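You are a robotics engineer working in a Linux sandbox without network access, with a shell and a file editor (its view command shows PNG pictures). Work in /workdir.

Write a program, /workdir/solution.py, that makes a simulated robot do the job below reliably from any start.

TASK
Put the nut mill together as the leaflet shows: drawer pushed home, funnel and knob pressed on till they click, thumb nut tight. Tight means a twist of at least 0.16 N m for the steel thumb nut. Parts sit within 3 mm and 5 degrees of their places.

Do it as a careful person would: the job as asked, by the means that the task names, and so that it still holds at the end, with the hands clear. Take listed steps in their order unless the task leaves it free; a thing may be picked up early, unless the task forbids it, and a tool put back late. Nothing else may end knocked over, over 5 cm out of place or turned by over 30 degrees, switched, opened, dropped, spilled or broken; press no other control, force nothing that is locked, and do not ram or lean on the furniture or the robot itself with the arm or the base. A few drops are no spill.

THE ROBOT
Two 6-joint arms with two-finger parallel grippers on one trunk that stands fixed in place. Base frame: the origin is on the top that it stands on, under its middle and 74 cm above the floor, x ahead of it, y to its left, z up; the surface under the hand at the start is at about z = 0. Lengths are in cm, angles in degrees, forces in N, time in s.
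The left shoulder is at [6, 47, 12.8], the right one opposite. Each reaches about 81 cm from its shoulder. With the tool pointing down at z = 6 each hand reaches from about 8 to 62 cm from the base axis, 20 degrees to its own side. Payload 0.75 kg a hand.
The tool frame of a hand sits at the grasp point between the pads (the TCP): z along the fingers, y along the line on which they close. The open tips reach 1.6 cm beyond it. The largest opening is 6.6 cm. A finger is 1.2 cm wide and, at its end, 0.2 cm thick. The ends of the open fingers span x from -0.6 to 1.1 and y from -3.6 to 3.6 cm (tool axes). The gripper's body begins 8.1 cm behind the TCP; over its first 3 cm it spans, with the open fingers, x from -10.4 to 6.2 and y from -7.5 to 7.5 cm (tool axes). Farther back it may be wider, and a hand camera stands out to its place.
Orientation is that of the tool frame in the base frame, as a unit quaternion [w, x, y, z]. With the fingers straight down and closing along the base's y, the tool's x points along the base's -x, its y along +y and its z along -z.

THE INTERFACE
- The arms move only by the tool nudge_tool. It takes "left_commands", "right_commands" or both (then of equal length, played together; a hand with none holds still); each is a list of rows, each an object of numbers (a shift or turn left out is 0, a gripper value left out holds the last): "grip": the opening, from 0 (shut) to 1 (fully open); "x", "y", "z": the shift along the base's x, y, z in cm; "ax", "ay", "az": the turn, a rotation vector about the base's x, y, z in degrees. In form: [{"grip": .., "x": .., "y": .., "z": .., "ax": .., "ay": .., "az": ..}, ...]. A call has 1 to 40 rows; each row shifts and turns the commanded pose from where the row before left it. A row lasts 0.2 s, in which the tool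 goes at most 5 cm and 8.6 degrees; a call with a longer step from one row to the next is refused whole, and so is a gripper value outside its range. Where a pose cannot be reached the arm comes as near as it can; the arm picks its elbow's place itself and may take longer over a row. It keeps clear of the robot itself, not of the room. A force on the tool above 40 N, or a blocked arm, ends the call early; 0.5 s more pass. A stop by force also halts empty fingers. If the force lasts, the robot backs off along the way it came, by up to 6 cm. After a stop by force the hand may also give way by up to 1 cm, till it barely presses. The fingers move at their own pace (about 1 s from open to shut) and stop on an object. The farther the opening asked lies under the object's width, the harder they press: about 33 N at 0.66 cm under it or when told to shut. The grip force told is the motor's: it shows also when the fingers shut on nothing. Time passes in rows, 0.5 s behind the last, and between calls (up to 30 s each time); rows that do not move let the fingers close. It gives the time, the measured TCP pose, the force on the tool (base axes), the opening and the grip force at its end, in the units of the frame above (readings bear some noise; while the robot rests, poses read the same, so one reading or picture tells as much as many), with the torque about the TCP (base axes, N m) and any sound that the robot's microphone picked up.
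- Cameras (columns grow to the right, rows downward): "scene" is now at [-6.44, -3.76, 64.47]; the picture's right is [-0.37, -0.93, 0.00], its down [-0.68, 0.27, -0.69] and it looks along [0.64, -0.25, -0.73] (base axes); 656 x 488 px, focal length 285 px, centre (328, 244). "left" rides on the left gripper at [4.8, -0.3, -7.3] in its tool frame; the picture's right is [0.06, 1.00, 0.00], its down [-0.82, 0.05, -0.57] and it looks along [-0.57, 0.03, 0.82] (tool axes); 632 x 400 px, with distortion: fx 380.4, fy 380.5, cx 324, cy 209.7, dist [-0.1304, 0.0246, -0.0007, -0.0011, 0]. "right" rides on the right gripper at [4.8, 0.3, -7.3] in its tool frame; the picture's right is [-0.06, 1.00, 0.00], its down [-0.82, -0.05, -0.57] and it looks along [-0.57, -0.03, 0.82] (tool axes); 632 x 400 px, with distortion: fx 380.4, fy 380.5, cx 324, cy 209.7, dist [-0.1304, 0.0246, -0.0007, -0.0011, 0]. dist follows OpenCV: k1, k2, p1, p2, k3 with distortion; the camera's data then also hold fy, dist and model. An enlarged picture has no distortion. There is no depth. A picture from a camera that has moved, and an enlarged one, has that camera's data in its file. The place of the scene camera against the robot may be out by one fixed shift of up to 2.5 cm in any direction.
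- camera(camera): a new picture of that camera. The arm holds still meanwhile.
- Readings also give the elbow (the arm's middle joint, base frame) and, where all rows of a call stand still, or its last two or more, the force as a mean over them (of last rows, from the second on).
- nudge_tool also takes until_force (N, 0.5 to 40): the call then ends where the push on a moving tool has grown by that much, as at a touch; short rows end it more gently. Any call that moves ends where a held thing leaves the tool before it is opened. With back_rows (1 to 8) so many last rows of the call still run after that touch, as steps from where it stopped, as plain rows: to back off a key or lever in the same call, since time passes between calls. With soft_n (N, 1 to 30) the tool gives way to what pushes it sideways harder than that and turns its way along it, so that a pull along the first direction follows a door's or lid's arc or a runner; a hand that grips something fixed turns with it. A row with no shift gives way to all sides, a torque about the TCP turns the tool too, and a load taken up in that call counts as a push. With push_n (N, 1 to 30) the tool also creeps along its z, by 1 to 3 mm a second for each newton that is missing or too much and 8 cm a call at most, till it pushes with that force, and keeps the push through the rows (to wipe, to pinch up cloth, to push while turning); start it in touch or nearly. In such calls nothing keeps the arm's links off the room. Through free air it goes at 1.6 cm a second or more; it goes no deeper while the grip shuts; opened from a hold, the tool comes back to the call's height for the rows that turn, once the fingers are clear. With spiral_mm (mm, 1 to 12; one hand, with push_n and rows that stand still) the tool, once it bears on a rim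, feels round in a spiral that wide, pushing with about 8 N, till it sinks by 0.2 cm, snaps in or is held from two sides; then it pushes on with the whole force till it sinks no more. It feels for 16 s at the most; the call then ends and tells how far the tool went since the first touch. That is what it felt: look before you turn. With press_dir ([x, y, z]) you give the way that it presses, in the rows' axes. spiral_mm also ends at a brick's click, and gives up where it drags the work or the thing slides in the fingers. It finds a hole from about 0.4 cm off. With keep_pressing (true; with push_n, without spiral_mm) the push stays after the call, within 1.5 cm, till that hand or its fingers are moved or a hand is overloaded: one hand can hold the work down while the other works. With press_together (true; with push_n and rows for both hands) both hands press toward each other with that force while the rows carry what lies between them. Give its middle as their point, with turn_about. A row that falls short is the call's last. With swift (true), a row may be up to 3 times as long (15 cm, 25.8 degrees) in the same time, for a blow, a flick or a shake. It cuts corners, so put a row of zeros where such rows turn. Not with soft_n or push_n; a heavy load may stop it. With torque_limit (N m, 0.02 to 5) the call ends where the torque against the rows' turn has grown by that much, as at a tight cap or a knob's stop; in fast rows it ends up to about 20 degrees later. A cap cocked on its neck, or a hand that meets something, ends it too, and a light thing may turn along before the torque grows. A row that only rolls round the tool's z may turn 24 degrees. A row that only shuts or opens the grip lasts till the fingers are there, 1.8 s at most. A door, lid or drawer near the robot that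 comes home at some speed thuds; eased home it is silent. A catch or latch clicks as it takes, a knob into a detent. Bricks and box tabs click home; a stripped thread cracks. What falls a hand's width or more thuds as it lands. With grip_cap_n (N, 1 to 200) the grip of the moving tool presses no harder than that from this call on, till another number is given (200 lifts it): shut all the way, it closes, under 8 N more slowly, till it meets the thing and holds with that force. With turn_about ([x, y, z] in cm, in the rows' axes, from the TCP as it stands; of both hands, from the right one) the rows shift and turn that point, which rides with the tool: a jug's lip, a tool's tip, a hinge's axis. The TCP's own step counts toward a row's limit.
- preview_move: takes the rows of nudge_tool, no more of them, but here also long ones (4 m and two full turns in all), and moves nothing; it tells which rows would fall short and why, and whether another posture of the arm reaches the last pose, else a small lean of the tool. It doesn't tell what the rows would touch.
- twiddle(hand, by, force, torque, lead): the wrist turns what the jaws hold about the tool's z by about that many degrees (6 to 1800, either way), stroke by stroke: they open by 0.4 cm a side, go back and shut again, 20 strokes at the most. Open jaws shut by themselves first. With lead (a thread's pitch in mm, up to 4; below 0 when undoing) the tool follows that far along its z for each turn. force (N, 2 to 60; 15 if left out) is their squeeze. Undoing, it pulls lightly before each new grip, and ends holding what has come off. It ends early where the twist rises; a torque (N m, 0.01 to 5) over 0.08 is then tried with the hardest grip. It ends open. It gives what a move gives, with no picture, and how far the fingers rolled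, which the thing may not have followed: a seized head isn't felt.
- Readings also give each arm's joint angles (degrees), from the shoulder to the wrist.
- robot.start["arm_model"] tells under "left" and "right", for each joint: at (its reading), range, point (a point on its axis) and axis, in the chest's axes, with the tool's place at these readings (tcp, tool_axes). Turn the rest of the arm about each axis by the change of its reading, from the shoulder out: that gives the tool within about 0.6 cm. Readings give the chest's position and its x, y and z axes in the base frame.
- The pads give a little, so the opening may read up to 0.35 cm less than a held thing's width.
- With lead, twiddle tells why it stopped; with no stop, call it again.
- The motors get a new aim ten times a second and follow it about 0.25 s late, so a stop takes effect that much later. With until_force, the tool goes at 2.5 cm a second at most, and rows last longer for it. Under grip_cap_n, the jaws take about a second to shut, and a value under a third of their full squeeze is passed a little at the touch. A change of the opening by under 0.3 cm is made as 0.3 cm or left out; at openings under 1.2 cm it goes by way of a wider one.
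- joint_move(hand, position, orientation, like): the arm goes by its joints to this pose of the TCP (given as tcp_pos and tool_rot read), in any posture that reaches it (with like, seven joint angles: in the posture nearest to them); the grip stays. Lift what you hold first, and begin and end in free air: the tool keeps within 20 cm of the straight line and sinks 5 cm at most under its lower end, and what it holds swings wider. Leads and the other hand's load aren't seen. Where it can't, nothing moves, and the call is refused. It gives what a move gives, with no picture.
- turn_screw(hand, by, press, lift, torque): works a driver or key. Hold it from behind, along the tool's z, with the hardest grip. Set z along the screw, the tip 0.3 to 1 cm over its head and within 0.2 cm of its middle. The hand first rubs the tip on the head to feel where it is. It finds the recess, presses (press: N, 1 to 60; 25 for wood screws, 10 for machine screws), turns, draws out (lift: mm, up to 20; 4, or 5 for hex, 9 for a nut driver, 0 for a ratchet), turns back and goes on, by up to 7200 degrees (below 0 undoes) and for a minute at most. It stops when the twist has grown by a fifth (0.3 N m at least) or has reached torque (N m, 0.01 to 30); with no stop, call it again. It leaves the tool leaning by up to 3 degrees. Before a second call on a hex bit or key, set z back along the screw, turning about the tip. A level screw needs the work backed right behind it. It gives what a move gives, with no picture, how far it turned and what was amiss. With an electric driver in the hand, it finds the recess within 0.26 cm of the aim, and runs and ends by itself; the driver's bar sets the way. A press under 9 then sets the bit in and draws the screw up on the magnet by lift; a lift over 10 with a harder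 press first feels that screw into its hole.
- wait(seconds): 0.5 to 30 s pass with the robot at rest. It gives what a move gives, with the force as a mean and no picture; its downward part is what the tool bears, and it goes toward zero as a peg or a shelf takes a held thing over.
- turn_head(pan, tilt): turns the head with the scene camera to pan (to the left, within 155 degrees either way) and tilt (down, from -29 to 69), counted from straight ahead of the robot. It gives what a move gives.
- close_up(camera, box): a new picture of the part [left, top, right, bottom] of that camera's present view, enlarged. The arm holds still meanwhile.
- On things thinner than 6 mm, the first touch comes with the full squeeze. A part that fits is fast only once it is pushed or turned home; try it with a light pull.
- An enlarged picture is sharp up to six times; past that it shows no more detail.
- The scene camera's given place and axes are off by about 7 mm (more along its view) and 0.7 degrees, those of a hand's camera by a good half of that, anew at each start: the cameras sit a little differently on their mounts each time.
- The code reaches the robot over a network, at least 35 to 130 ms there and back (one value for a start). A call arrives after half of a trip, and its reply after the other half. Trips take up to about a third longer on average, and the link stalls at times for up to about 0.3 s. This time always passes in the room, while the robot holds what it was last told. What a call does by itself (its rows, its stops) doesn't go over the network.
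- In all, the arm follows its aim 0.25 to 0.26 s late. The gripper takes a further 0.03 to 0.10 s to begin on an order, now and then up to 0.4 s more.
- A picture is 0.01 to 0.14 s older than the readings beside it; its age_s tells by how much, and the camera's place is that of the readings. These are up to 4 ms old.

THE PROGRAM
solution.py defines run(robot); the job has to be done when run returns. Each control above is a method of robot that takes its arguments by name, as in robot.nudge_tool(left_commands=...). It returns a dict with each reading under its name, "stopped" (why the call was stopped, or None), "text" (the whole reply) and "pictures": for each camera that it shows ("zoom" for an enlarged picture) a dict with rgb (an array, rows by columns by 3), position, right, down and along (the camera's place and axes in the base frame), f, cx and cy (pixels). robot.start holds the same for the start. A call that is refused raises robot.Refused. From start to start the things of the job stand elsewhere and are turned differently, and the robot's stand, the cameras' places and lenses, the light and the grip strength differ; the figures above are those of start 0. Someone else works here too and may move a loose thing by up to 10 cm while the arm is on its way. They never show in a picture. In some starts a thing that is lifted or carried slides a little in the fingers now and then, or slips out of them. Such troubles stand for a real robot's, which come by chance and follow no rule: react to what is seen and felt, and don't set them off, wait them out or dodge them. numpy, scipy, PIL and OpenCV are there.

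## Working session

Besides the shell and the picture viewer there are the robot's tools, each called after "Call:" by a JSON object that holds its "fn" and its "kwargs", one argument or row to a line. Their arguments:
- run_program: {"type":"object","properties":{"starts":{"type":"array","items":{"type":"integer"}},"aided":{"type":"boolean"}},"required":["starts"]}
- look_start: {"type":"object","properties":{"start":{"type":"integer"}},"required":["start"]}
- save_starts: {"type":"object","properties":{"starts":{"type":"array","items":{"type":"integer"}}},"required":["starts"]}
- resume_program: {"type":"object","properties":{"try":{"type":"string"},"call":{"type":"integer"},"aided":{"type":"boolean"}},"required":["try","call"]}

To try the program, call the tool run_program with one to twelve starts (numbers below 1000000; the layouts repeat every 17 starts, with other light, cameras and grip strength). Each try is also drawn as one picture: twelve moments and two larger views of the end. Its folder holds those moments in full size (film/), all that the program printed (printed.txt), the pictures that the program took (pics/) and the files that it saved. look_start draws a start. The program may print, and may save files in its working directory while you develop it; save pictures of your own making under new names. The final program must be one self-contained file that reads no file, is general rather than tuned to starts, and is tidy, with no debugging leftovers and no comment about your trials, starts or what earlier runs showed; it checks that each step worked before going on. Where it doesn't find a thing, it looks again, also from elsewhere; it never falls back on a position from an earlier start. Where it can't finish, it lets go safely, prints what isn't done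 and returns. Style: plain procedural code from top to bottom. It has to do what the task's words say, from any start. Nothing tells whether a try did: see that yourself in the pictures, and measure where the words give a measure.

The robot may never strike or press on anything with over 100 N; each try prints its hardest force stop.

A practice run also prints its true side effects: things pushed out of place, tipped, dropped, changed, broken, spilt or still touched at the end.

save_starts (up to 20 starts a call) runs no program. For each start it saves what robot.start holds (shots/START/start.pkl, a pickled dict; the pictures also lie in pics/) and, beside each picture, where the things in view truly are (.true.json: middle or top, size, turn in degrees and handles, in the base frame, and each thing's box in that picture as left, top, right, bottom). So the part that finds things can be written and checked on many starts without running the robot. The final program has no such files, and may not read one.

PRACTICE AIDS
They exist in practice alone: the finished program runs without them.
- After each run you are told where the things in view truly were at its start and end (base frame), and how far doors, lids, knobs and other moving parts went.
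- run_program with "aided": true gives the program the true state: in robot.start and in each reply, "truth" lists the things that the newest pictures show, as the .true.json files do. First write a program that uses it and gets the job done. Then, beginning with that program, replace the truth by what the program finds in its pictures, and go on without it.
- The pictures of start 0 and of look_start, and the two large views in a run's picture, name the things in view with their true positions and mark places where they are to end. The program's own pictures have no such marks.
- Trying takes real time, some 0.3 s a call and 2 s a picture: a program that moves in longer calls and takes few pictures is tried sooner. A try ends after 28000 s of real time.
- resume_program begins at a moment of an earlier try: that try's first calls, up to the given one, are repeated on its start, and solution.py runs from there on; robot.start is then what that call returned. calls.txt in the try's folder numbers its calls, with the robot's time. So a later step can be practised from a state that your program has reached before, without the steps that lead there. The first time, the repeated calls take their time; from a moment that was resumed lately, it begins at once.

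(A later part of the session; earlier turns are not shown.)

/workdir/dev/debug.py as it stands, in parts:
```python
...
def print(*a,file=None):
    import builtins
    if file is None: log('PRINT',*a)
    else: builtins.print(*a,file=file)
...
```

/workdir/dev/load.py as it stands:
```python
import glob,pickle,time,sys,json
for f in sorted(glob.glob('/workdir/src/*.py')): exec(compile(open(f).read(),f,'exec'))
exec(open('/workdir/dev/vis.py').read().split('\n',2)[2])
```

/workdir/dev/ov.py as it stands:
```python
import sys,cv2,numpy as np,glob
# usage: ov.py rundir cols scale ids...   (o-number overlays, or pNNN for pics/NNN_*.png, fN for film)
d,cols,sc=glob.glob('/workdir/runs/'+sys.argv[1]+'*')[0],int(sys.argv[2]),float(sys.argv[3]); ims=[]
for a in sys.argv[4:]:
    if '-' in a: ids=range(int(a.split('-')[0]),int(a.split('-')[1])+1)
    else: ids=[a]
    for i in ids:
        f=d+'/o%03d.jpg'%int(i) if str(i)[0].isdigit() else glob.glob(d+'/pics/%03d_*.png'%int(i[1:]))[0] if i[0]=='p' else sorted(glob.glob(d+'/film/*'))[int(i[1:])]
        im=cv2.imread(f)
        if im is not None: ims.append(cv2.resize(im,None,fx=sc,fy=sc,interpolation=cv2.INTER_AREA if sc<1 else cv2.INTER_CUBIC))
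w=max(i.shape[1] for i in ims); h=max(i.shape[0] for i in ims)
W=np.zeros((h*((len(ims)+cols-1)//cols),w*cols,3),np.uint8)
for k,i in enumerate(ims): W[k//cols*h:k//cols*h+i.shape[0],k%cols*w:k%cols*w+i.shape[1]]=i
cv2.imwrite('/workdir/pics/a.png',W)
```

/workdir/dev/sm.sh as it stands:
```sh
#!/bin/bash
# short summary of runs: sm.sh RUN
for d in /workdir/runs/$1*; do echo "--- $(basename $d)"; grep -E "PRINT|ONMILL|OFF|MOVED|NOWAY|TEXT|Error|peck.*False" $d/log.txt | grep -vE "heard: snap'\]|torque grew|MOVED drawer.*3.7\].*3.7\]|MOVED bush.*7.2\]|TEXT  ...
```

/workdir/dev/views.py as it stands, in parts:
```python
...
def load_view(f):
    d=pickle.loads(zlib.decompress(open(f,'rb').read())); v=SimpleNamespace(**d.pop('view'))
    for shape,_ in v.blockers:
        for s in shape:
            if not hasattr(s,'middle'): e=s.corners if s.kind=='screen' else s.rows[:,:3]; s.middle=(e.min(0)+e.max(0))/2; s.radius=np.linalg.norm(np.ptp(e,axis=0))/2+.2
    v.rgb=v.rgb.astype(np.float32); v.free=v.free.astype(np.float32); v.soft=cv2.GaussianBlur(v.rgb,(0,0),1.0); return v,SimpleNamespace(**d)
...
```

Call:
{"fn": "run_program", "kwargs": {
  "starts": [48,49,50,51,52,53,54,55,56,57,58,59],
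  "aided": true
}}

```text
start 48: the program ran to its end; ended at 1218 s after 740 calls; force stops 0; side effects: none; picture: runs/040_start48/film.png
truly, at the start (base frame, cm): red mill body middle [32.9, -17.8, 9.2], turned -88.0 degrees; wooden mill drawer middle [18.2, 1.3, 2.3], turned -115.0 degrees; toothed ring middle [45.5, 4.0, 1.5], turned -32.0 degrees; brass bush middle [47.4, -11.9, 0.5], turned 103.0 degrees; grinding cone middle [41.2, 12.0, 4.3], turned -20.0 degrees; iron crank middle [11.9, -17.3, 1.1], turned -76.0 degrees; cream feed funnel middle [38.6, -39.1, 3.2], turned 100.0 degrees; wooden crank knob middle [23.5, -51.2, 1.6], turned 80.0 degrees; steel thumb nut middle [27.9, -37.3, 0.8], turned -135.0 degrees; green hopper lid middle [29.5, 23.0, 1.6], turned 90.0 degrees; leaflet middle [61.9, -17.0, 13.3], turned -90.0 degrees; hopper middle [44.5, 33.0, 3.9], turned 90.0 degrees; green portion slide middle [29.5, 35.3, 1.6], turned 0.0 degrees
truly, at the end (base frame, cm): red mill body middle [32.9, -17.8, 9.2], turned -88.0 degrees; wooden mill drawer middle [34.9, -17.8, 3.7], turned -88.0 degrees; toothed ring middle [36.8, -17.7, 9.0], turned -87.0 degrees; brass bush middle [36.8, -17.7, 7.2], turned -22.0 degrees; grinding cone middle [36.8, -17.6, 12.0], turned -89.0 degrees; iron crank middle [36.9, -21.7, 15.8], turned -89.0 degrees; black washer middle [36.9, -17.6, 16.8], turned 124.0 degrees; cream feed funnel middle [36.8, -17.6, 10.7], turned 119.0 degrees; wooden crank knob middle [37.0, -26.3, 16.9], turned 71.0 degrees; steel thumb nut middle [36.8, -17.6, 18.0], turned -113.0 degrees; long sleeve middle [46.0, 46.5, 5.6], turned 90.0 degrees; steel spout middle [38.7, 42.7, 2.0], turned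 90.0 degrees; filler base middle [27.5, 55.5, 8.7], turned -90.0 degrees; green portion slide middle [29.5, 35.3, 1.6], turned 0.0 degrees; hopper middle [44.5, 33.0, 3.9], turned 90.0 degrees; long sleeve middle [46.0, 64.5, 5.6], turned 90.0 degrees

start 49: the program ran to its end; ended at 1234 s after 752 calls; force stops 0; side effects: none; picture: runs/040_start49/film.png
truly, at the start (base frame, cm): red mill body middle [29.7, -17.0, 9.2], turned -90.0 degrees; wooden mill drawer middle [25.1, 1.7, 2.3], turned -118.0 degrees; toothed ring middle [45.7, -5.1, 1.5], turned 92.0 degrees; grinding cone middle [38.0, 11.8, 4.3], turned 161.0 degrees; iron crank middle [28.7, -36.7, 1.1], turned 79.0 degrees; black washer middle [46.4, -14.5, 0.4], turned -157.0 degrees; cream feed funnel middle [43.8, -33.1, 3.2], turned 94.0 degrees; wooden crank knob middle [11.5, -27.7, 1.6], turned -52.0 degrees; steel thumb nut middle [37.1, -45.0, 0.8], turned 131.0 degrees; green hopper lid middle [29.5, 23.0, 1.6], turned 90.0 degrees; leaflet middle [62.1, -20.6, 13.3], turned -90.0 degrees; hopper middle [44.5, 33.0, 3.9], turned 90.0 degrees; green portion slide middle [29.5, 35.3, 1.6], turned 0.0 degrees
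truly, at the end (base frame, cm): red mill body middle [29.7, -17.0, 9.2], turned -90.0 degrees; wooden mill drawer middle [31.6, -17.0, 3.7], turned -90.0 degrees; toothed ring middle [33.5, -17.0, 9.0], turned 91.0 degrees; grinding cone middle [33.6, -16.9, 12.0], turned 90.0 degrees; iron crank middle [33.6, -21.1, 15.8], turned -90.0 degrees; black washer middle [33.6, -17.0, 16.8], turned 168.0 degrees; cream feed funnel middle [33.6, -16.9, 10.7], turned 139.0 degrees; wooden crank knob middle [33.6, -25.6, 16.9], turned -81.0 degrees; steel thumb nut middle [33.6, -16.9, 18.0], turned 143.0 degrees; long sleeve middle [46.0, 46.5, 5.6], turned 90.0 degrees; steel spout middle [38.7, 42.7, 2.0], turned 90.0 degrees; filler base middle [27.5, 55.5, 8.7], turned -90.0 degrees; green portion slide middle [29.5, 35.3, 1.6], turned 0.0 degrees; hopper middle [44.5, 33.0, 3.9], turned 90.0 degrees; long sleeve middle [46.0, 64.5, 5.6], turned 90.0 degrees; peg board middle [46.0, 55.5, 1.5], turned -90.0 degrees

start 50: the program ran to its end; ended at 1035 s after 660 calls; force stops 0; side effects: none; picture: runs/040_start50/film.png
truly, at the start (base frame, cm): red mill body middle [31.6, -17.6, 9.2], turned -87.0 degrees; wooden mill drawer middle [21.4, 6.3, 2.3], turned 69.0 degrees; toothed ring middle [33.9, 5.2, 1.5], turned -91.0 degrees; brass bush middle [41.6, 10.0, 0.5], turned 83.0 degrees; grinding cone middle [43.7, -3.6, 4.3], turned 22.0 degrees; iron crank middle [2.3, -28.6, 1.1], turned 113.0 degrees; black washer middle [21.0, -32.7, 0.4], turned 153.0 degrees; cream feed funnel middle [40.0, -39.7, 3.2], turned 159.0 degrees; wooden crank knob middle [24.7, -45.5, 1.6], turned 141.0 degrees; steel thumb nut middle [47.1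, -17.6, 0.8], turned 4.0 degrees; long sleeve middle [46.0, 46.5, 5.6], turned 90.0 degrees; steel spout middle [38.7, 42.7, 2.0], turned 90.0 degrees; hopper middle [44.5, 33.0, 3.9], turned 90.0 degrees; peg board middle [46.0, 55.5, 1.5], turned -90.0 degrees; green portion slide middle [29.5, 35.3, 1.6], turned 0.0 degrees; long sleeve middle [46.0, 64.5, 5.6], turned 90.0 degrees
truly, at the end (base frame, cm): red mill body middle [31.6, -17.6, 9.2], turned -87.0 degrees; wooden mill drawer middle [33.6, -17.5, 3.7], turned -87.0 degrees; toothed ring middle [35.5, -17.4, 9.0], turned -87.0 degrees; brass bush middle [35.5, -17.4, 7.2], turned 27.0 degrees; grinding cone middle [35.5, -17.4, 12.0], turned 4.0 degrees; iron crank middle [35.8, -21.5, 15.8], turned -86.0 degrees; black washer middle [35.6, -17.4, 16.8], turned 153.0 degrees; cream feed funnel middle [35.5, -17.4, 10.7], turned 180.0 degrees; wooden crank knob middle [36.2, -26.0, 16.9], turned 172.0 degrees; steel thumb nut middle [35.5, -17.4, 18.0], turned -57.0 degrees; long sleeve middle [46.0, 46.5, 5.6], turned 90.0 degrees; steel spout middle [38.7, 42.7, 2.0], turned 90.0 degrees; green portion slide middle [29.5, 35.3, 1.6], turned 0.0 degrees; hopper middle [44.5, 33.0, 3.9], turned 90.0 degrees; filler base middle [27.5, 55.5, 8.7], turned -90.0 degrees; green hopper lid middle [29.5, 23.0, 1.6], turned 90.0 degrees

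start 51: the program ran to its end; ended at 1073 s after 681 calls; force stops 0; side effects: none; picture: runs/040_start51/film.png
truly, at the start (base frame, cm): red mill body middle [33.6, -17.5, 9.2], turned -94.0 degrees; wooden mill drawer middle [28.9, 3.2, 2.3], turned -100.0 degrees; toothed ring middle [47.5, 10.5, 1.5], turned -2.0 degrees; brass bush middle [32.3, 13.6, 0.5], turned -131.0 degrees; grinding cone middle [37.2, 14.9, 4.3], turned -84.0 degrees; iron crank middle [25.3, -36.6, 1.1], turned -56.0 degrees; black washer middle [43.5, -4.6, 0.4], turned -29.0 degrees; cream feed funnel middle [40.2, -34.2, 3.2], turned 100.0 degrees; wooden crank knob middle [39.2, -48.6, 1.6], turned 163.0 degrees; steel thumb nut middle [19.1, -26.2, 0.8], turned -89.0 degrees; green hopper lid middle [29.5, 23.0, 1.6], turned 90.0 degrees; hopper middle [44.5, 33.0, 3.9], turned 90.0 degrees; green portion slide middle [29.5, 35.3, 1.6], turned 0.0 degrees; leaflet middle [61.5, -15.8, 13.3], turned -89.0 degrees; steel spout middle [38.7, 42.7, 2.0], turned 90.0 degrees; long sleeve middle [46.0, 46.5, 5.6], turned 90.0 degrees
truly, at the end (base frame, cm): red mill body middle [33.6, -17.5, 9.2], turned -94.0 degrees; wooden mill drawer middle [35.6, -17.6, 3.7], turned -94.0 degrees; toothed ring middle [37.5, -17.8, 9.0], turned -94.0 degrees; grinding cone middle [37.5, -17.8, 12.0], turned 176.0 degrees; iron crank middle [37.2, -21.9, 15.8], turned -94.0 degrees; black washer middle [37.5, -17.9, 16.8], turned -4.0 degrees; cream feed funnel middle [37.5, -17.8, 10.7], turned 97.0 degrees; wooden crank knob middle [36.8, -26.4, 16.9], turned -172.0 degrees; steel thumb nut middle [37.5, -17.8, 18.0], turned -112.0 degrees; long sleeve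 middle [46.0, 46.5, 5.6], turned 90.0 degrees; steel spout middle [38.7, 42.7, 2.0], turned 90.0 degrees; filler base middle [27.5, 55.5, 8.7], turned -90.0 degrees; green portion slide middle [29.5, 35.3, 1.6], turned 0.0 degrees; hopper middle [44.5, 33.0, 3.9], turned 90.0 degrees; long sleeve middle [46.0, 64.5, 5.6], turned 90.0 degrees; peg board middle [46.0, 55.5, 1.5], turned -90.0 degrees

start 52: the program ran to its end; ended at 1696 s after 822 calls; force stops 0; side effects: none; picture: runs/040_start52/film.png
truly, at the start (base frame, cm): red mill body middle [32.1, -17.0, 9.2], turned -90.0 degrees; wooden mill drawer middle [18.5, 2.3, 2.3], turned -122.0 degrees; toothed ring middle [49.3, 12.0, 1.5], turned 171.0 degrees; brass bush middle [39.4, 0.1, 0.5], turned 114.0 degrees; grinding cone middle [14.8, -10.9, 4.3], turned 179.0 degrees; iron crank middle [46.9, -15.4, 1.1], turned 89.0 degrees; black washer middle [4.2, -32.4, 0.4], turned 139.0 degrees; cream feed funnel middle [36.5, -33.2, 3.2], turned 90.0 degrees; wooden crank knob middle [33.3, -48.2, 1.6], turned -88.0 degrees; steel thumb nut middle [11.8, -16.8, 0.8], turned 129.0 degrees; long sleeve middle [46.0, 46.5, 5.6], turned 90.0 degrees; steel spout middle [38.7, 42.7, 2.0], turned 90.0 degrees; hopper middle [44.5, 33.0, 3.9], turned 90.0 degrees; long sleeve middle [46.0, 64.5, 5.6], turned 90.0 degrees; peg board middle [46.0, 55.5, 1.5], turned -90.0 degrees; leaflet middle [61.8, 55.5, 13.3], turned -90.0 degrees
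truly, at the end (base frame, cm): red mill body middle [32.1, -17.0, 9.2], turned -90.0 degrees; wooden mill drawer middle [20.2, -14.6, 3.4], turned -90.0 degrees; toothed ring middle [49.3, 12.0, 1.5], turned 171.0 degrees; brass bush middle [39.4, 0.1, 0.5], turned 114.0 degrees; grinding cone middle [30.2, -3.2, 4.3], turned 178.0 degrees; iron crank middle [21.2, -33.0, 1.1], turned 60.0 degrees; black washer middle [4.2, -32.4, 0.4], turned 139.0 degrees; cream feed funnel middle [36.5, -33.2, 3.2], turned 90.0 degrees; wooden crank knob middle [33.3, -48.2, 1.6], turned -88.0 degrees; steel thumb nut middle [27.2, -42.0, 0.8], turned 68.0 degrees; long sleeve middle [46.0, 46.5, 5.6], turned 90.0 degrees; steel spout middle [38.7, 42.7, 2.0], turned 90.0 degrees; filler base middle [27.5, 55.5, 8.7], turned -90.0 degrees; green portion slide middle [29.5, 35.3, 1.6], turned 0.0 degrees; hopper middle [44.5, 33.0, 3.9], turned 90.0 degrees; long sleeve middle [46.0, 64.5, 5.6], turned 90.0 degrees

start 53: the program ran to its end; ended at 1027 s after 672 calls; force stops 0; side effects: none; picture: runs/040_start53/film.png
truly, at the start (base frame, cm): red mill body middle [32.1, -16.2, 9.2], turned -92.0 degrees; wooden mill drawer middle [15.1, 4.4, 2.3], turned 177.0 degrees; toothed ring middle [38.3, 11.2, 1.5], turned 21.0 degrees; brass bush middle [46.4, -11.0, 0.5], turned 135.0 degrees; grinding cone middle [46.0, 16.8, 4.3], turned 15.0 degrees; iron crank middle [21.3, -34.1, 1.1], turned 97.0 degrees; black washer middle [35.8, -0.2, 0.4], turned -89.0 degrees; cream feed funnel middle [42.8, -37.6, 3.2], turned -164.0 degrees; wooden crank knob middle [11.5, -15.2, 1.6], turned 119.0 degrees; steel thumb nut middle [33.7, -49.4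, 0.8], turned -30.0 degrees; green hopper lid middle [29.5, 23.0, 1.6], turned 90.0 degrees; leaflet middle [61.4, -20.8, 13.3], turned -90.0 degrees; hopper middle [44.5, 33.0, 3.9], turned 90.0 degrees; green portion slide middle [29.5, 35.3, 1.6], turned 0.0 degrees; steel spout middle [38.7, 42.7, 2.0], turned 90.0 degrees
truly, at the end (base frame, cm): red mill body middle [32.1, -16.2, 9.2], turned -92.0 degrees; wooden mill drawer middle [34.1, -16.4, 3.7], turned -92.0 degrees; toothed ring middle [36.0, -16.4, 9.0], turned -92.0 degrees; brass bush middle [36.1, -16.4, 7.2], turned 165.0 degrees; grinding cone middle [36.0, -16.3, 12.0], turned -93.0 degrees; iron crank middle [35.8, -20.5, 15.8], turned -93.0 degrees; black washer middle [36.1, -16.4, 16.8], turned -119.0 degrees; cream feed funnel middle [36.0, -16.3, 10.7], turned -152.0 degrees; wooden crank knob middle [35.6, -25.0, 16.9], turned 45.0 degrees; steel thumb nut middle [36.0, -16.3, 18.0], turned 8.0 degrees; long sleeve middle [46.0, 46.5, 5.6], turned 90.0 degrees; steel spout middle [38.7, 42.7, 2.0], turned 90.0 degrees; green portion slide middle [29.5, 35.3, 1.6], turned 0.0 degrees; hopper middle [44.5, 33.0, 3.9], turned 90.0 degrees; filler base middle [27.5, 55.5, 8.7], turned -90.0 degrees; green hopper lid middle [29.5, 23.0, 1.6], turned 90.0 degrees

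start 54: the program ran to its end; ended at 962 s after 665 calls; force stops 0; side effects: mill crank is still touched; picture: runs/040_start54/film.png
truly, at the start (base frame, cm): red mill body middle [31.7, -15.1, 9.2], turned -78.0 degrees; wooden mill drawer middle [21.6, 5.3, 2.3], turned 49.0 degrees; toothed ring middle [36.8, 1.3, 1.5], turned -167.0 degrees; brass bush middle [40.7, 8.7, 0.5], turned -11.0 degrees; grinding cone middle [35.5, 11.0, 4.3], turned 12.0 degrees; iron crank middle [22.4, -32.4, 1.1], turned 95.0 degrees; black washer middle [14.4, -35.4, 0.4], turned -5.0 degrees; cream feed funnel middle [37.5, -37.5, 3.2], turned -7.0 degrees; wooden crank knob middle [24.2, -41.9, 1.6], turned 138.0 degrees; steel thumb nut middle [12.5, -22.4, 0.8], turned -167.0 degrees; long sleeve middle [46.0, 46.5, 5.6], turned 90.0 degrees; steel spout middle [38.7, 42.7, 2.0], turned 90.0 degrees; hopper middle [44.5, 33.0, 3.9], turned 90.0 degrees; peg board middle [46.0, 55.5, 1.5], turned -90.0 degrees; green portion slide middle [29.5, 35.3, 1.6], turned 0.0 degrees; long sleeve middle [46.0, 64.5, 5.6], turned 90.0 degrees
truly, at the end (base frame, cm): red mill body middle [31.7, -15.1, 9.2], turned -78.0 degrees; wooden mill drawer middle [33.7, -14.7, 3.7], turned -78.0 degrees; toothed ring middle [35.5, -14.3, 9.0], turned 102.0 degrees; brass bush middle [35.5, -14.2, 7.2], turned 25.0 degrees; grinding cone middle [35.6, -14.3, 12.0], turned 15.0 degrees; iron crank middle [32.7, -41.7, 35.2], turned 13.0 degrees; black washer middle [9.5, -32.4, 0.4], turned 40.0 degrees; cream feed funnel middle [35.5, -14.2, 10.7], turned -3.0 degrees; wooden crank knob middle [24.2, -41.9, 1.6], turned 138.0 degrees; steel thumb nut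 middle [14.1, -2.7, 0.8], turned -167.0 degrees; long sleeve middle [46.0, 46.5, 5.6], turned 90.0 degrees; steel spout middle [38.7, 42.7, 2.0], turned 90.0 degrees; filler base middle [27.5, 55.5, 8.7], turned -90.0 degrees; green portion slide middle [29.5, 35.3, 1.6], turned 0.0 degrees; hopper middle [44.5, 33.0, 3.9], turned 90.0 degrees; long sleeve middle [46.0, 64.5, 5.6], turned 90.0 degrees

start 55: the program ran to its end; ended at 1050 s after 686 calls; force stops 0; side effects: none; picture: runs/040_start55/film.png
truly, at the start (base frame, cm): red mill body middle [33.5, -16.0, 9.2], turned -88.0 degrees; wooden mill drawer middle [29.6, -0.5, 2.3], turned -90.0 degrees; toothed ring middle [44.5, -0.1, 1.5], turned 130.0 degrees; brass bush middle [33.0, 8.3, 0.5], turned -160.0 degrees; grinding cone middle [43.5, 13.2, 4.3], turned -122.0 degrees; iron crank middle [37.4, -48.8, 1.1], turned 1.0 degrees; black washer middle [46.2, -29.2, 0.4], turned 152.0 degrees; cream feed funnel middle [34.6, -37.3, 3.2], turned 106.0 degrees; wooden crank knob middle [13.3, -32.3, 1.6], turned -89.0 degrees; steel thumb nut middle [18.2, -27.5, 0.8], turned 20.0 degrees; green hopper lid middle [29.5, 23.0, 1.6], turned 90.0 degrees; leaflet middle [61.2, -19.4, 13.3], turned -90.0 degrees; hopper middle [44.5, 33.0, 3.9], turned 90.0 degrees; green portion slide middle [29.5, 35.3, 1.6], turned 0.0 degrees
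truly, at the end (base frame, cm): red mill body middle [33.5, -15.9, 9.2], turned -88.0 degrees; wooden mill drawer middle [35.4, -15.8, 3.7], turned -88.0 degrees; toothed ring middle [37.3, -15.8, 9.0], turned 92.0 degrees; brass bush middle [37.4, -15.8, 7.2], turned 142.0 degrees; grinding cone middle [37.4, -15.8, 12.0], turned -179.0 degrees; iron crank middle [37.5, -20.0, 15.8], turned -89.0 degrees; black washer middle [37.4, -15.9, 16.8], turned 172.0 degrees; cream feed funnel middle [37.4, -15.8, 10.7], turned 124.0 degrees; wooden crank knob middle [37.6, -24.5, 16.9], turned -138.0 degrees; steel thumb nut middle [37.4, -15.8, 18.0], turned 0.0 degrees; long sleeve middle [46.0, 46.5, 5.6], turned 90.0 degrees; steel spout middle [38.7, 42.7, 2.0], turned 90.0 degrees; filler base middle [27.5, 55.5, 8.7], turned -90.0 degrees; green portion slide middle [29.5, 35.3, 1.6], turned 0.0 degrees; hopper middle [44.5, 33.0, 3.9], turned 90.0 degrees; long sleeve middle [46.0, 64.5, 5.6], turned 90.0 degrees

start 56: the program ran to its end; ended at 1099 s after 648 calls; force stops 0; side effects: none; picture: runs/040_start56/film.png
truly, at the start (base frame, cm): red mill body middle [30.8, -16.1, 9.2], turned -88.0 degrees; wooden mill drawer middle [35.7, 0.6, 2.3], turned -94.0 degrees; toothed ring middle [22.4, 12.1, 1.5], turned 11.0 degrees; brass bush middle [46.0, -0.1, 0.5], turned -173.0 degrees; grinding cone middle [35.4, 11.2, 4.3], turned 16.0 degrees; iron crank middle [34.4, -51.3, 1.1], turned 162.0 degrees; black washer middle [9.6, -25.9, 0.4], turned 43.0 degrees; cream feed funnel middle [38.9, -39.8, 3.2], turned 99.0 degrees; wooden crank knob middle [25.6, -35.6, 1.6], turned -14.0 degrees; steel thumb nut middle [24.9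, -28.0, 0.8], turned 144.0 degrees; long sleeve middle [46.0, 46.5, 5.6], turned 90.0 degrees; steel spout middle [38.7, 42.7, 2.0], turned 90.0 degrees; hopper middle [44.5, 33.0, 3.9], turned 90.0 degrees; long sleeve middle [46.0, 64.5, 5.6], turned 90.0 degrees; peg board middle [46.0, 55.5, 1.5], turned -90.0 degrees; leaflet middle [61.8, 55.5, 13.3], turned -90.0 degrees
truly, at the end (base frame, cm): red mill body middle [30.8, -16.1, 9.2], turned -88.0 degrees; wooden mill drawer middle [32.8, -16.1, 3.7], turned -88.0 degrees; toothed ring middle [34.7, -16.0, 9.0], turned -88.0 degrees; brass bush middle [34.7, -16.0, 7.2], turned 71.0 degrees; grinding cone middle [34.8, -16.0, 12.0], turned 93.0 degrees; iron crank middle [35.0, -20.1, 15.8], turned -87.0 degrees; black washer middle [34.8, -16.0, 16.8], turned 22.0 degrees; cream feed funnel middle [34.7, -16.0, 10.7], turned 121.0 degrees; wooden crank knob middle [35.2, -24.6, 16.9], turned -4.0 degrees; steel thumb nut middle [34.7, -16.0, 18.0], turned 109.0 degrees; long sleeve middle [46.0, 46.5, 5.6], turned 90.0 degrees; steel spout middle [38.7, 42.7, 2.0], turned 90.0 degrees; filler base middle [27.5, 55.5, 8.7], turned -90.0 degrees; green portion slide middle [29.5, 35.3, 1.6], turned 0.0 degrees; hopper middle [44.5, 33.0, 3.9], turned 90.0 degrees; long sleeve middle [46.0, 64.5, 5.6], turned 90.0 degrees

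start 57: the program ran to its end; ended at 996 s after 620 calls; force stops 0; side effects: none; picture: runs/040_start57/film.png
truly, at the start (base frame, cm): red mill body middle [26.6, -17.6, 9.2], turned -94.0 degrees; wooden mill drawer middle [20.2, -0.1, 2.3], turned 87.0 degrees; toothed ring middle [37.7, -0.6, 1.5], turned -41.0 degrees; grinding cone middle [30.2, 10.0, 4.3], turned 104.0 degrees; iron crank middle [20.8, -39.1, 1.1], turned 161.0 degrees; black washer middle [12.5, -31.0, 0.4], turned -46.0 degrees; cream feed funnel middle [36.0, -38.5, 3.2], turned 71.0 degrees; wooden crank knob middle [6.7, -21.9, 1.6], turned 51.0 degrees; steel thumb nut middle [23.8, -32.1, 0.8], turned -74.0 degrees; long sleeve middle [41.0, 46.5, 5.6], turned 90.0 degrees; steel spout middle [33.7, 42.7, 2.0], turned 90.0 degrees; hopper middle [39.5, 33.0, 3.9], turned 90.0 degrees; peg board middle [41.0, 55.5, 1.5], turned -90.0 degrees; leaflet middle [56.9, 55.5, 13.3], turned -90.0 degrees; long sleeve middle [41.0, 64.5, 5.6], turned 90.0 degrees; green portion slide middle [24.5, 35.3, 1.6], turned 0.0 degrees
truly, at the end (base frame, cm): red mill body middle [26.6, -17.6, 9.2], turned -94.0 degrees; wooden mill drawer middle [28.6, -17.9, 3.7], turned -94.0 degrees; toothed ring middle [30.5, -17.9, 9.0], turned -94.0 degrees; brass bush middle [30.6, -17.9, 7.2], turned -10.0 degrees; grinding cone middle [30.5, -17.9, 12.0], turned 177.0 degrees; iron crank middle [30.3, -22.0, 15.8], turned -93.0 degrees; black washer middle [30.5, -17.9, 16.8], turned -80.0 degrees; cream feed funnel middle [30.5, -17.9, 10.7], turned 84.0 degrees; wooden crank knob middle [30.0, -26.5, 16.9], turned -25.0 degrees; steel thumb nut middle [30.5,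 -17.9, 18.0], turned -18.0 degrees; long sleeve middle [41.0, 46.5, 5.6], turned 90.0 degrees; steel spout middle [33.7, 42.7, 2.0], turned 90.0 degrees; hopper middle [39.5, 33.0, 3.9], turned 90.0 degrees; green portion slide middle [24.5, 35.3, 1.6], turned 0.0 degrees; filler base middle [22.5, 55.5, 8.7], turned -90.0 degrees; peg board middle [41.0, 55.5, 1.5], turned -90.0 degrees

start 58: the program ran to its end; ended at 1001 s after 605 calls; force stops 0; side effects: none; picture: runs/040_start58/film.png
truly, at the start (base frame, cm): red mill body middle [28.8, -19.7, 9.2], turned -97.0 degrees; wooden mill drawer middle [16.5, 6.7, 2.3], turned -116.0 degrees; toothed ring middle [38.2, -5.1, 1.5], turned -91.0 degrees; brass bush middle [40.7, 1.4, 0.5], turned -5.0 degrees; grinding cone middle [42.6, 10.0, 4.3], turned 33.0 degrees; iron crank middle [30.5, -50.0, 1.1], turned -105.0 degrees; black washer middle [27.1, -35.0, 0.4], turned 88.0 degrees; cream feed funnel middle [42.7, -41.1, 3.2], turned -82.0 degrees; wooden crank knob middle [12.0, -31.4, 1.6], turned 161.0 degrees; steel thumb nut middle [16.0, -7.6, 0.8], turned -100.0 degrees; long sleeve middle [46.0, 46.5, 5.6], turned 90.0 degrees; steel spout middle [38.7, 42.7, 2.0], turned 90.0 degrees; hopper middle [44.5, 33.0, 3.9], turned 90.0 degrees; peg board middle [46.0, 55.5, 1.5], turned -90.0 degrees; long sleeve middle [46.0, 64.5, 5.6], turned 90.0 degrees; green portion slide middle [29.5, 35.3, 1.6], turned 0.0 degrees
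truly, at the end (base frame, cm): red mill body middle [28.8, -19.7, 9.2], turned -97.0 degrees; wooden mill drawer middle [30.7, -20.0, 3.7], turned -97.0 degrees; toothed ring middle [32.6, -20.2, 9.0], turned -96.0 degrees; brass bush middle [32.7, -20.1, 7.2], turned 3.0 degrees; grinding cone middle [32.7, -20.2, 12.0], turned -6.0 degrees; iron crank middle [32.2, -24.2, 15.8], turned -96.0 degrees; black washer middle [32.7, -20.2, 16.8], turned 111.0 degrees; cream feed funnel middle [32.7, -20.2, 10.7], turned -73.0 degrees; wooden crank knob middle [31.7, -28.7, 16.9], turned 84.0 degrees; steel thumb nut middle [32.7, -20.2, 18.0], turned -124.0 degrees; long sleeve middle [46.0, 46.5, 5.6], turned 90.0 degrees; steel spout middle [38.7, 42.7, 2.0], turned 90.0 degrees; filler base middle [27.5, 55.5, 8.7], turned -90.0 degrees; green portion slide middle [29.5, 35.3, 1.6], turned 0.0 degrees; hopper middle [44.5, 33.0, 3.9], turned 90.0 degrees; peg board middle [46.0, 55.5, 1.5], turned -90.0 degrees

start 59: the program ran to its end; ended at 1092 s after 657 calls; force stops 0; side effects: none; picture: runs/040_start59/film.png
truly, at the start (base frame, cm): red mill body middle [28.8, -13.3, 9.2], turned -87.0 degrees; wooden mill drawer middle [16.2, 4.5, 2.3], turned 95.0 degrees; toothed ring middle [32.1, 1.0, 1.5], turned 83.0 degrees; brass bush middle [16.4, 14.5, 0.5], turned 53.0 degrees; grinding cone middle [30.2, 9.4, 4.3], turned 39.0 degrees; iron crank middle [27.1, -28.8, 1.1], turned -90.0 degrees; black washer middle [25.2, -40.2, 0.4], turned 157.0 degrees; cream feed funnel middle [38.5, -35.8, 3.2], turned 111.0 degrees; wooden crank knob middle [9.7, -15.4, 1.6], turned 137.0 degrees; steel thumb nut middle [8.1, -31.3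, 0.8], turned 116.0 degrees; long sleeve middle [41.0, 46.5, 5.6], turned 90.0 degrees; steel spout middle [33.7, 42.7, 2.0], turned 90.0 degrees; hopper middle [39.5, 33.0, 3.9], turned 90.0 degrees; peg board middle [41.0, 55.5, 1.5], turned -90.0 degrees; leaflet middle [56.9, 55.5, 13.3], turned -90.0 degrees; long sleeve middle [41.0, 64.5, 5.6], turned 90.0 degrees
truly, at the end (base frame, cm): red mill body middle [28.8, -13.3, 9.2], turned -87.0 degrees; wooden mill drawer middle [30.7, -13.1, 3.7], turned -87.0 degrees; toothed ring middle [32.7, -13.2, 9.0], turned 92.0 degrees; grinding cone middle [32.7, -13.1, 12.0], turned 3.0 degrees; iron crank middle [32.9, -17.3, 15.8], turned -87.0 degrees; black washer middle [32.7, -13.2, 16.8], turned -172.0 degrees; cream feed funnel middle [32.7, -13.1, 10.7], turned 150.0 degrees; wooden crank knob middle [33.2, -21.8, 16.9], turned 109.0 degrees; steel thumb nut middle [32.7, -13.1, 18.0], turned 78.0 degrees; long sleeve middle [41.0, 46.5, 5.6], turned 90.0 degrees; steel spout middle [33.7, 42.7, 2.0], turned 90.0 degrees; hopper middle [39.5, 33.0, 3.9], turned 90.0 degrees; green portion slide middle [24.5, 35.3, 1.6], turned 0.0 degrees; long sleeve middle [41.0, 64.5, 5.6], turned 90.0 degrees; filler base middle [22.5, 55.5, 8.7], turned -90.0 degrees; peg board middle [41.0, 55.5, 1.5], turned -90.0 degrees
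```

```bash
cd /workdir; dev/sm.sh 040
```

```text
--- 040_start48
[112] MOVED washer [47.9, -17.6, 0.4] [48.5, -22.9, 0.4] tilt 0
[118] PRINT Trying again: the washer is not in the hand.
[139] ONMILL 139 cpu 3 {} o 15
[740] PRINT The nut mill is assembled.
[740] SEAT knob -0.04 sup 0.92 -0.05 -0.13 0.01 -0.66 0.01 79.28 true ('0.06 -0.10 -0.21 159.00', 4) o 100
--- 040_start49
[79] PRINT Trying again:  in row 6 (right hand): the held thing left the tool.
[485] MOVED washer [11.6, -2.9, 0.4] [15.9, -8.7, 0.4] tilt 0
[496] PRINT Trying again: the washer is not in the hand.
[552] PRINT Trying again:  in row 6 (right hand): the held thing left the tool.
[752] PRINT The nut mill is assembled.
[752] SEAT knob -0.06 sup 0.93 -0.02 -0.09 -0.00 -0.40 -0.14 59.83 true ('0.02 0.00 -0.21 9.00', 4) o 103
--- 040_start50
[70] MOVED nut [47.1, -17.6, 0.8] [47.4, -23.2, 0.8] tilt 0
[71] PRINT Trying again: the nut is not where it was.
[72] MOVED nut [47.4, -23.3, 0.8] [47.5, -25.7, 0.8] tilt 0
[660] PRINT The nut mill is assembled.
[660] SEAT knob 0.06 sup 0.91 0.04 0.16 -0.07 -0.35 0.49 120.17 true ('0.05 0.25 -0.21 -101.00', 4) o 88
--- 040_start51
[435] MOVED crank [25.3, -36.6, 1.1] [20.5, -34.1, 1.1] tilt 0
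[437] PRINT Trying again: the crank is not where it was.
[681] PRINT The nut mill is assembled.
[681] SEAT knob -0.09 sup 0.96 0.00 -0.12 -0.01 -0.67 -0.21 119.67 true ('0.07 -0.09 -0.21 -78.00', 4) o 89
--- 040_start52
[160] PRINT Trying again:  in row 23 (right hand): the held thing left the tool.
[179] ONMILL 179 cpu 3 {} o 21
[234] PRINT Trying again: the drawer cannot be found.
[252] ONMILL 252 cpu 4 {} o 41
[307] PRINT Trying again: the drawer cannot be found.
[325] ONMILL 325 cpu 4 {} o 61
[380] PRINT Trying again: the drawer cannot be found.
[398] ONMILL 398 cpu 3 {} o 81
[453] PRINT Trying again: the drawer cannot be found.
[471] ONMILL 471 cpu 3 {} o 101
[526] PRINT Trying again: the drawer cannot be found.
[544] ONMILL 544 cpu 3 {} o 121
[599] PRINT Trying again: the drawer cannot be found.
[617] ONMILL 617 cpu 3 {} o 141
[672] PRINT Trying again: the drawer cannot be found.
[690] ONMILL 690 cpu 3 {} o 161
[745] PRINT Trying again: the drawer cannot be found.
[763] ONMILL 763 cpu 3 {} o 181
[818] PRINT Trying again: the drawer cannot be found.
[822] PRINT Not done: the drawer could not be put in its place; not fitted: drawer, bush, ring, cone, funnel, crank, washer, nut, knob.
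--- 040_start53
[610] peck knob False 1.27
[618] peck knob False 1.12
[672] PRINT The nut mill is assembled.
[672] SEAT knob -0.07 sup 0.93 0.03 -0.07 -0.06 -0.74 -0.35 19.65 true ('0.09 -0.10 -0.21 137.00', 4) o 84
--- 040_start54
[235] PRINT Trying again:  in row 6 (right hand): the held thing left the tool.
[435] MOVED washer [14.4, -35.4, 0.4] [9.5, -32.4, 0.4] tilt 0
[435] PRINT Trying again:  in row 5 (right hand): the held thing left the tool.
[452] ONMILL 452 cpu 2 {} o 60
[467] OFF crank 1.98 -0.39 0.14 0.00 0.00 0.50
      9 [581] PRINT Trying again: there is no free spot for the crank.
[664] PRINT The right hand is not clear: there is no free spot for the crank.
[665] PRINT Not done: the crank could not be put in its place; not fitted: crank, washer, nut, knob.
--- 040_start55
[344] MOVED funnel [34.6, -37.3, 3.2] [40.9, -39.9, 3.2] tilt 0
[346] PRINT Trying again: the funnel is not where it was.
[455] peck crank False 1.43
[686] PRINT The nut mill is assembled.
[686] SEAT knob -0.03 sup 0.82 -0.03 -0.12 0.03 -0.63 -0.14 39.71 true ('0.16 -0.10 -0.21 -50.00', 4) o 91
--- 040_start56
[648] PRINT The nut mill is assembled.
[648] SEAT knob 0.04 sup 0.96 0.02 0.20 -0.08 -0.58 0.80 100.57 true ('0.07 0.20 -0.21 84.00', 4) o 85
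--- 040_start57
[620] PRINT The nut mill is assembled.
[620] SEAT knob -0.06 sup 0.93 0.06 0.18 -0.18 -0.50 0.17 21.58 true ('0.06 0.11 -0.21 69.00', 4) o 79
--- 040_start58
[605] PRINT The nut mill is assembled.
[605] SEAT knob -0.09 sup 0.96 0.03 0.09 -0.15 -0.80 0.08 21.06 true ('-0.00 0.08 -0.21 -179.00', 4) o 82
--- 040_start59
[80] MOVED funnel [38.5, -35.8, 3.2] [34.2, -44.4, 3.2] tilt 0
[331] PRINT Trying again: the funnel is not where it was.
[505] peck nut False 1.25
[588] nudge_tool TEXT None ["right hand out of reach, approached as far as the arm can: row 1 (row 1: the arm can't take that pose from this posture; 
[657] PRINT The nut mill is assembled.
[657] SEAT knob -0.03 sup 0.94 0.05 0.19 -0.15 -0.37 0.94 61.80 true ('0.14 0.05 -0.21 -164.00', 4) o 91
```

```bash
cd /workdir && grep -vE "^\[[0-9]+\]  " runs/040_start52/log.txt | awk -F'[][]' '$2>=140 && $2<200' | cut -c1-200; echo; grep -vE "^\[[0-9]+\]  " runs/040_start54/log.txt | awk -F'[][]' '$2>=415 && $2<600' | cut -c1-200
```

```text
[144] take right drawer cost 0.0 [81. 35. 75. -0. 70. 25.]
[147] fit_near drawer 0.77 696 0.06 -0.00 0.04 0.00 o 15
[159] grip drawer w 1.21 0.78 414 0.02 -0.01 -0.06 -0.04 -0.48 -0.13 o 16
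[160] nudge_tool TEXT stopped in row 23 (right hand): the held thing left the tool; the commanded pose is now the measured one ['stopped in row 23 (right hand): the held thing left the tool; the comma
[160] PRINT Trying again: the right arm was stopped: stopped in row 23 (right hand): the held thing left the tool; the commanded pose is now the measured one.
[166] mill scene True 0.91 847 0.01 0.00 -0.00 o 17
[167] mill scene True 0.91 847 -0.00 0.00 -0.00 o 18
[167] SEAT drawer None sup 0.13 0.00 0.00 0.00 0.00 0.00 0.00 true ('-13.87 2.40 -1.96 0.00', 17) o 19
[178] spot scene 177 cpu 1 ['drawer 0.56@178(16,-15)'] missing ['drawer'] o 20
[179] ONMILL 179 cpu 3 {} o 21
[179] clutter 2942 o 22
[179] ===== drawer t 327.6 280
[184] spot right 182 cpu 1 ['drawer 0.51@183(16,-14)'] missing ['drawer'] o 23
[188] spot left 188 cpu 0 [] missing ['drawer'] o 24
[193] spot right 192 cpu 1 [] missing ['drawer'] o 25
[196] spot right 196 cpu 0 [] missing ['drawer'] o 26
[199] spot right 199 cpu 0 [] missing ['drawer'] o 27

[419] nudge_tool TEXT None ['heard: snap']
[422] mill scene True 0.91 371 0.00 0.00 -0.00 o 52
[422] SEAT funnel 0.05 sup 0.89 -0.02 0.01 0.05 0.10 -0.02 0.00 true ('0.00 0.09 0.03 -15.00', 0) o 53
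[422] ===== crank t 648.5 548
[422] take right crank cost 0.0 [ 31. -13. 149.   2.  45. -65.]
[425] fit_near crank 0.85 389 0.08 -0.15 -0.02 0.37 o 54
[434] grip crank w 2.94 0.9 448 -0.02 0.01 -0.11 -0.10 0.77 0.27 o 55
[435] MOVED washer [14.4, -35.4, 0.4] [9.5, -32.4, 0.4] tilt 0
[435] nudge_tool TEXT stopped in row 5 (right hand): the held thing left the tool; the commanded pose is now the measured one ['stopped in row 5 (right hand): the held thing left the tool; the command
[435] PRINT Trying again: the right arm was stopped: stopped in row 5 (right hand): the held thing left the tool; the commanded pose is now the measured one.
[441] mill scene True 0.91 778 -0.01 0.00 -0.01 o 56
[442] mill scene True 0.91 790 0.00 -0.00 -0.01 o 57
[442] SEAT crank None sup 0.17 0.00 0.00 0.00 0.00 0.00 0.00 true ('18.14 -26.17 -14.94 143.00', 0) o 58
[451] spot scene 447 cpu 5 ['washer 0.55@448(31,23)', 'crank 0.51@449(17,-30)', 'washer 0.93@449(10,-33)', 'crank 0.51@449(17,-30)', 'crank 0.51@451(53,4)'] missing ['crank'] o 59
[452] ONMILL 452 cpu 2 {} o 60
[452] clutter 3033 o 61
[452] ===== crank t 680.0 586
[459] spot right 455 cpu 6 [] missing ['crank'] o 62
[462] spot right 462 cpu 0 [] missing ['crank'] o 63
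[467] spot right 466 cpu 1 ['crank 0.61@467(15,-36)'] missing [] o 64
[467] OFF crank 1.98 -0.39 0.14 0.00 0.00 0.50
[469] clutter 3028 o 65
[469] relay crank right 9.00 -19.06 90 margin 0.6
[469] take right crank cost 1.0 [ 53. -12. 149.  -1.  58. -11.]
[471] fit_near crank 0.6 367 -1.24 0.54 -0.09 -0.27 o 66
[481] grip crank w 2.94 0.55 422 -0.01 -0.01 0.69 -0.40 -4.90 -0.50 o 67
[483] grip crank w 2.94 0.52 365 -0.03 0.00 0.05 -0.07 -0.43 0.04 o 68
[492] grip crank w 2.94 0.51 369 0.09 0.00 -0.08 -0.12 -0.16 0.39 o 69
[503] grip crank w 2.94 0.53 370 0.01 -0.01 -0.00 -0.07 -0.07 -0.08 o 70
[513] grip crank w 2.94 0.52 369 0.00 -0.00 -0.00 -0.09 -0.23 -0.07 o 71
[524] grip crank w 2.94 0.51 374 0.01 -0.00 -0.02 -0.13 -0.18 0.10 o 72
[535] grip crank w 2.94 0.53 375 0.10 -0.00 -0.03 -0.12 -0.68 -0.21 o 73
[547] grip crank w 2.94 0.53 377 0.01 -0.00 -0.01 -0.14 -0.46 0.13 o 74
[560] grip crank w 2.94 0.53 379 0.04 -0.00 -0.02 -0.13 -0.38 0.03 o 75
[571] grip crank w 2.94 0.56 374 0.04 -0.01 -0.04 -0.13 -0.35 0.18 o 76
[581] grip crank w 2.94 0.68 360 -0.20 0.01 -0.24 -0.49 -26.32 -0.14 o 77
[581] PRINT Trying again: there is no free spot for the crank.
[584] grip crank w 2.94 0.82 387 0.44 0.03 0.43 0.67 2.58 0.26 o 78
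[586] mill scene True 0.92 779 -0.00 0.00 0.01 o 79
[591] spot scene 591 cpu 0 [] missing [] o 80
[591] clutter 3031 o 81
[591] ===== crank t 898.5 760
[592] grip crank w 2.94 0.81 374 0.00 0.00 -0.00 0.18 0.00 0.13 o 82
[592] PRINT Trying again: there is no free spot for the crank.
[594] grip crank w 2.94 0.81 370 0.00 0.00 -0.00 0.17 -0.10 0.11 o 83
[596] mill scene True 0.91 791 0.00 -0.00 -0.01 o 84
```

```bash
cd /workdir && python3 dev/ov.py 040_start52 3 0.8 19 20 23 && cp pics/a.png pics/b.png && python3 dev/ov.py 040_start54 4 0.6 55 59 64 66 67 68 77 78;  awk -F'[][]' '$2>=469 && $2<495' runs/040_start54/log.txt| cut -c1-200; python3 - <<'EOF'
exec(open('/workdir/dev/views.py').read())
v,d=load_view('/workdir/runs/040_start54/v0471.pkz'); print(d.truth['crank'])
v,d=load_view('/workdir/runs/040_start52/v0178.pkz'); print(d.truth['drawer'])
EOF
```

```text
[469] clutter 3028 o 65
[469] relay crank right 9.00 -19.06 90 margin 0.6
[469] take right crank cost 1.0 [ 53. -12. 149.  -1.  58. -11.]
[471] fit_near crank 0.6 367 -1.24 0.54 -0.09 -0.27 o 66
[473]   g -0.01 -0.04 -0.02 z 2.22 F 0 1 4 w 4.58
[473]  settle True 0 0.02 0.04 0.27
[474]   g -0.03 -0.10 -0.06 z 1.38 F -0 1 4 w 4.58
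[475]   g -0.04 0.01 -0.07 z 0.51 F 0 2 5 w 4.58
[475]  advance True 2 -0.04 0.02 -0.03 F 0.30 1.50 5.00 
[478]  settle True 3 0.00 -0.04 -0.06
[480]   g -0.15 -0.09 -0.16 z 7.16 F 1 1 -8 w 2.94
[481] grip crank w 2.94 0.55 422 -0.01 -0.01 0.69 -0.40 -4.90 -0.50 o 67
[483] grip crank w 2.94 0.52 365 -0.03 0.00 0.05 -0.07 -0.43 0.04 o 68
[484]   g 0.02 0.25 0.16 z 4.17 F -0 1 2 w 2.94
[485]   g 0.02 -0.05 0.01 z 3.18 F 1 1 2 w 2.94
[486]   g 0.04 0.02 -0.08 z 2.10 F -0 2 2 w 2.94
[487]   g 0.05 -0.05 -0.04 z 1.86 F 1 3 8 w 2.94
[487]  advance True 4 0.05 -0.05 -0.09 F 1.30 3.40 7.60 part z 0.91
[488]   g 0.05 0.07 0.21 z 1.77 F 1 4 14 w 2.94
[489]   g -0.00 0.00 -0.13 z 1.77 F 2 5 2 w 2.94
[489]  advance False 2 0.05 0.06 0.82 F 1.80 5.20 1.70 part z 0.82
[490]   g -0.11 -0.47 -0.64 z 6.13 F 1 -0 -7 w 2.94
[492] grip crank w 2.94 0.51 369 0.09 0.00 -0.08 -0.12 -0.16 0.39 o 69
[493]   g 0.22 0.39 0.45 z 5.00 F 2 2 3 w 2.94
[494]   g 0.05 -0.10 -0.28 z 3.72 F 2 3 2 w 2.94
{'name': 'iron crank', 'centre': [15.4, -33.8, 1.1], 'size': [11.1, 3.0, 2.2], 'yaw': 65.0, 'tilt': 0, 'foot_top_z': [0.0, 2.2]}
{'name': 'wooden mill drawer', 'centre': [20.2, -14.6, 3.4], 'size': [10.8, 12.9, 4.5], 'yaw': -90.0, 'tilt': 17, 'foot_top_z': [-0.6, 7.5]}
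```

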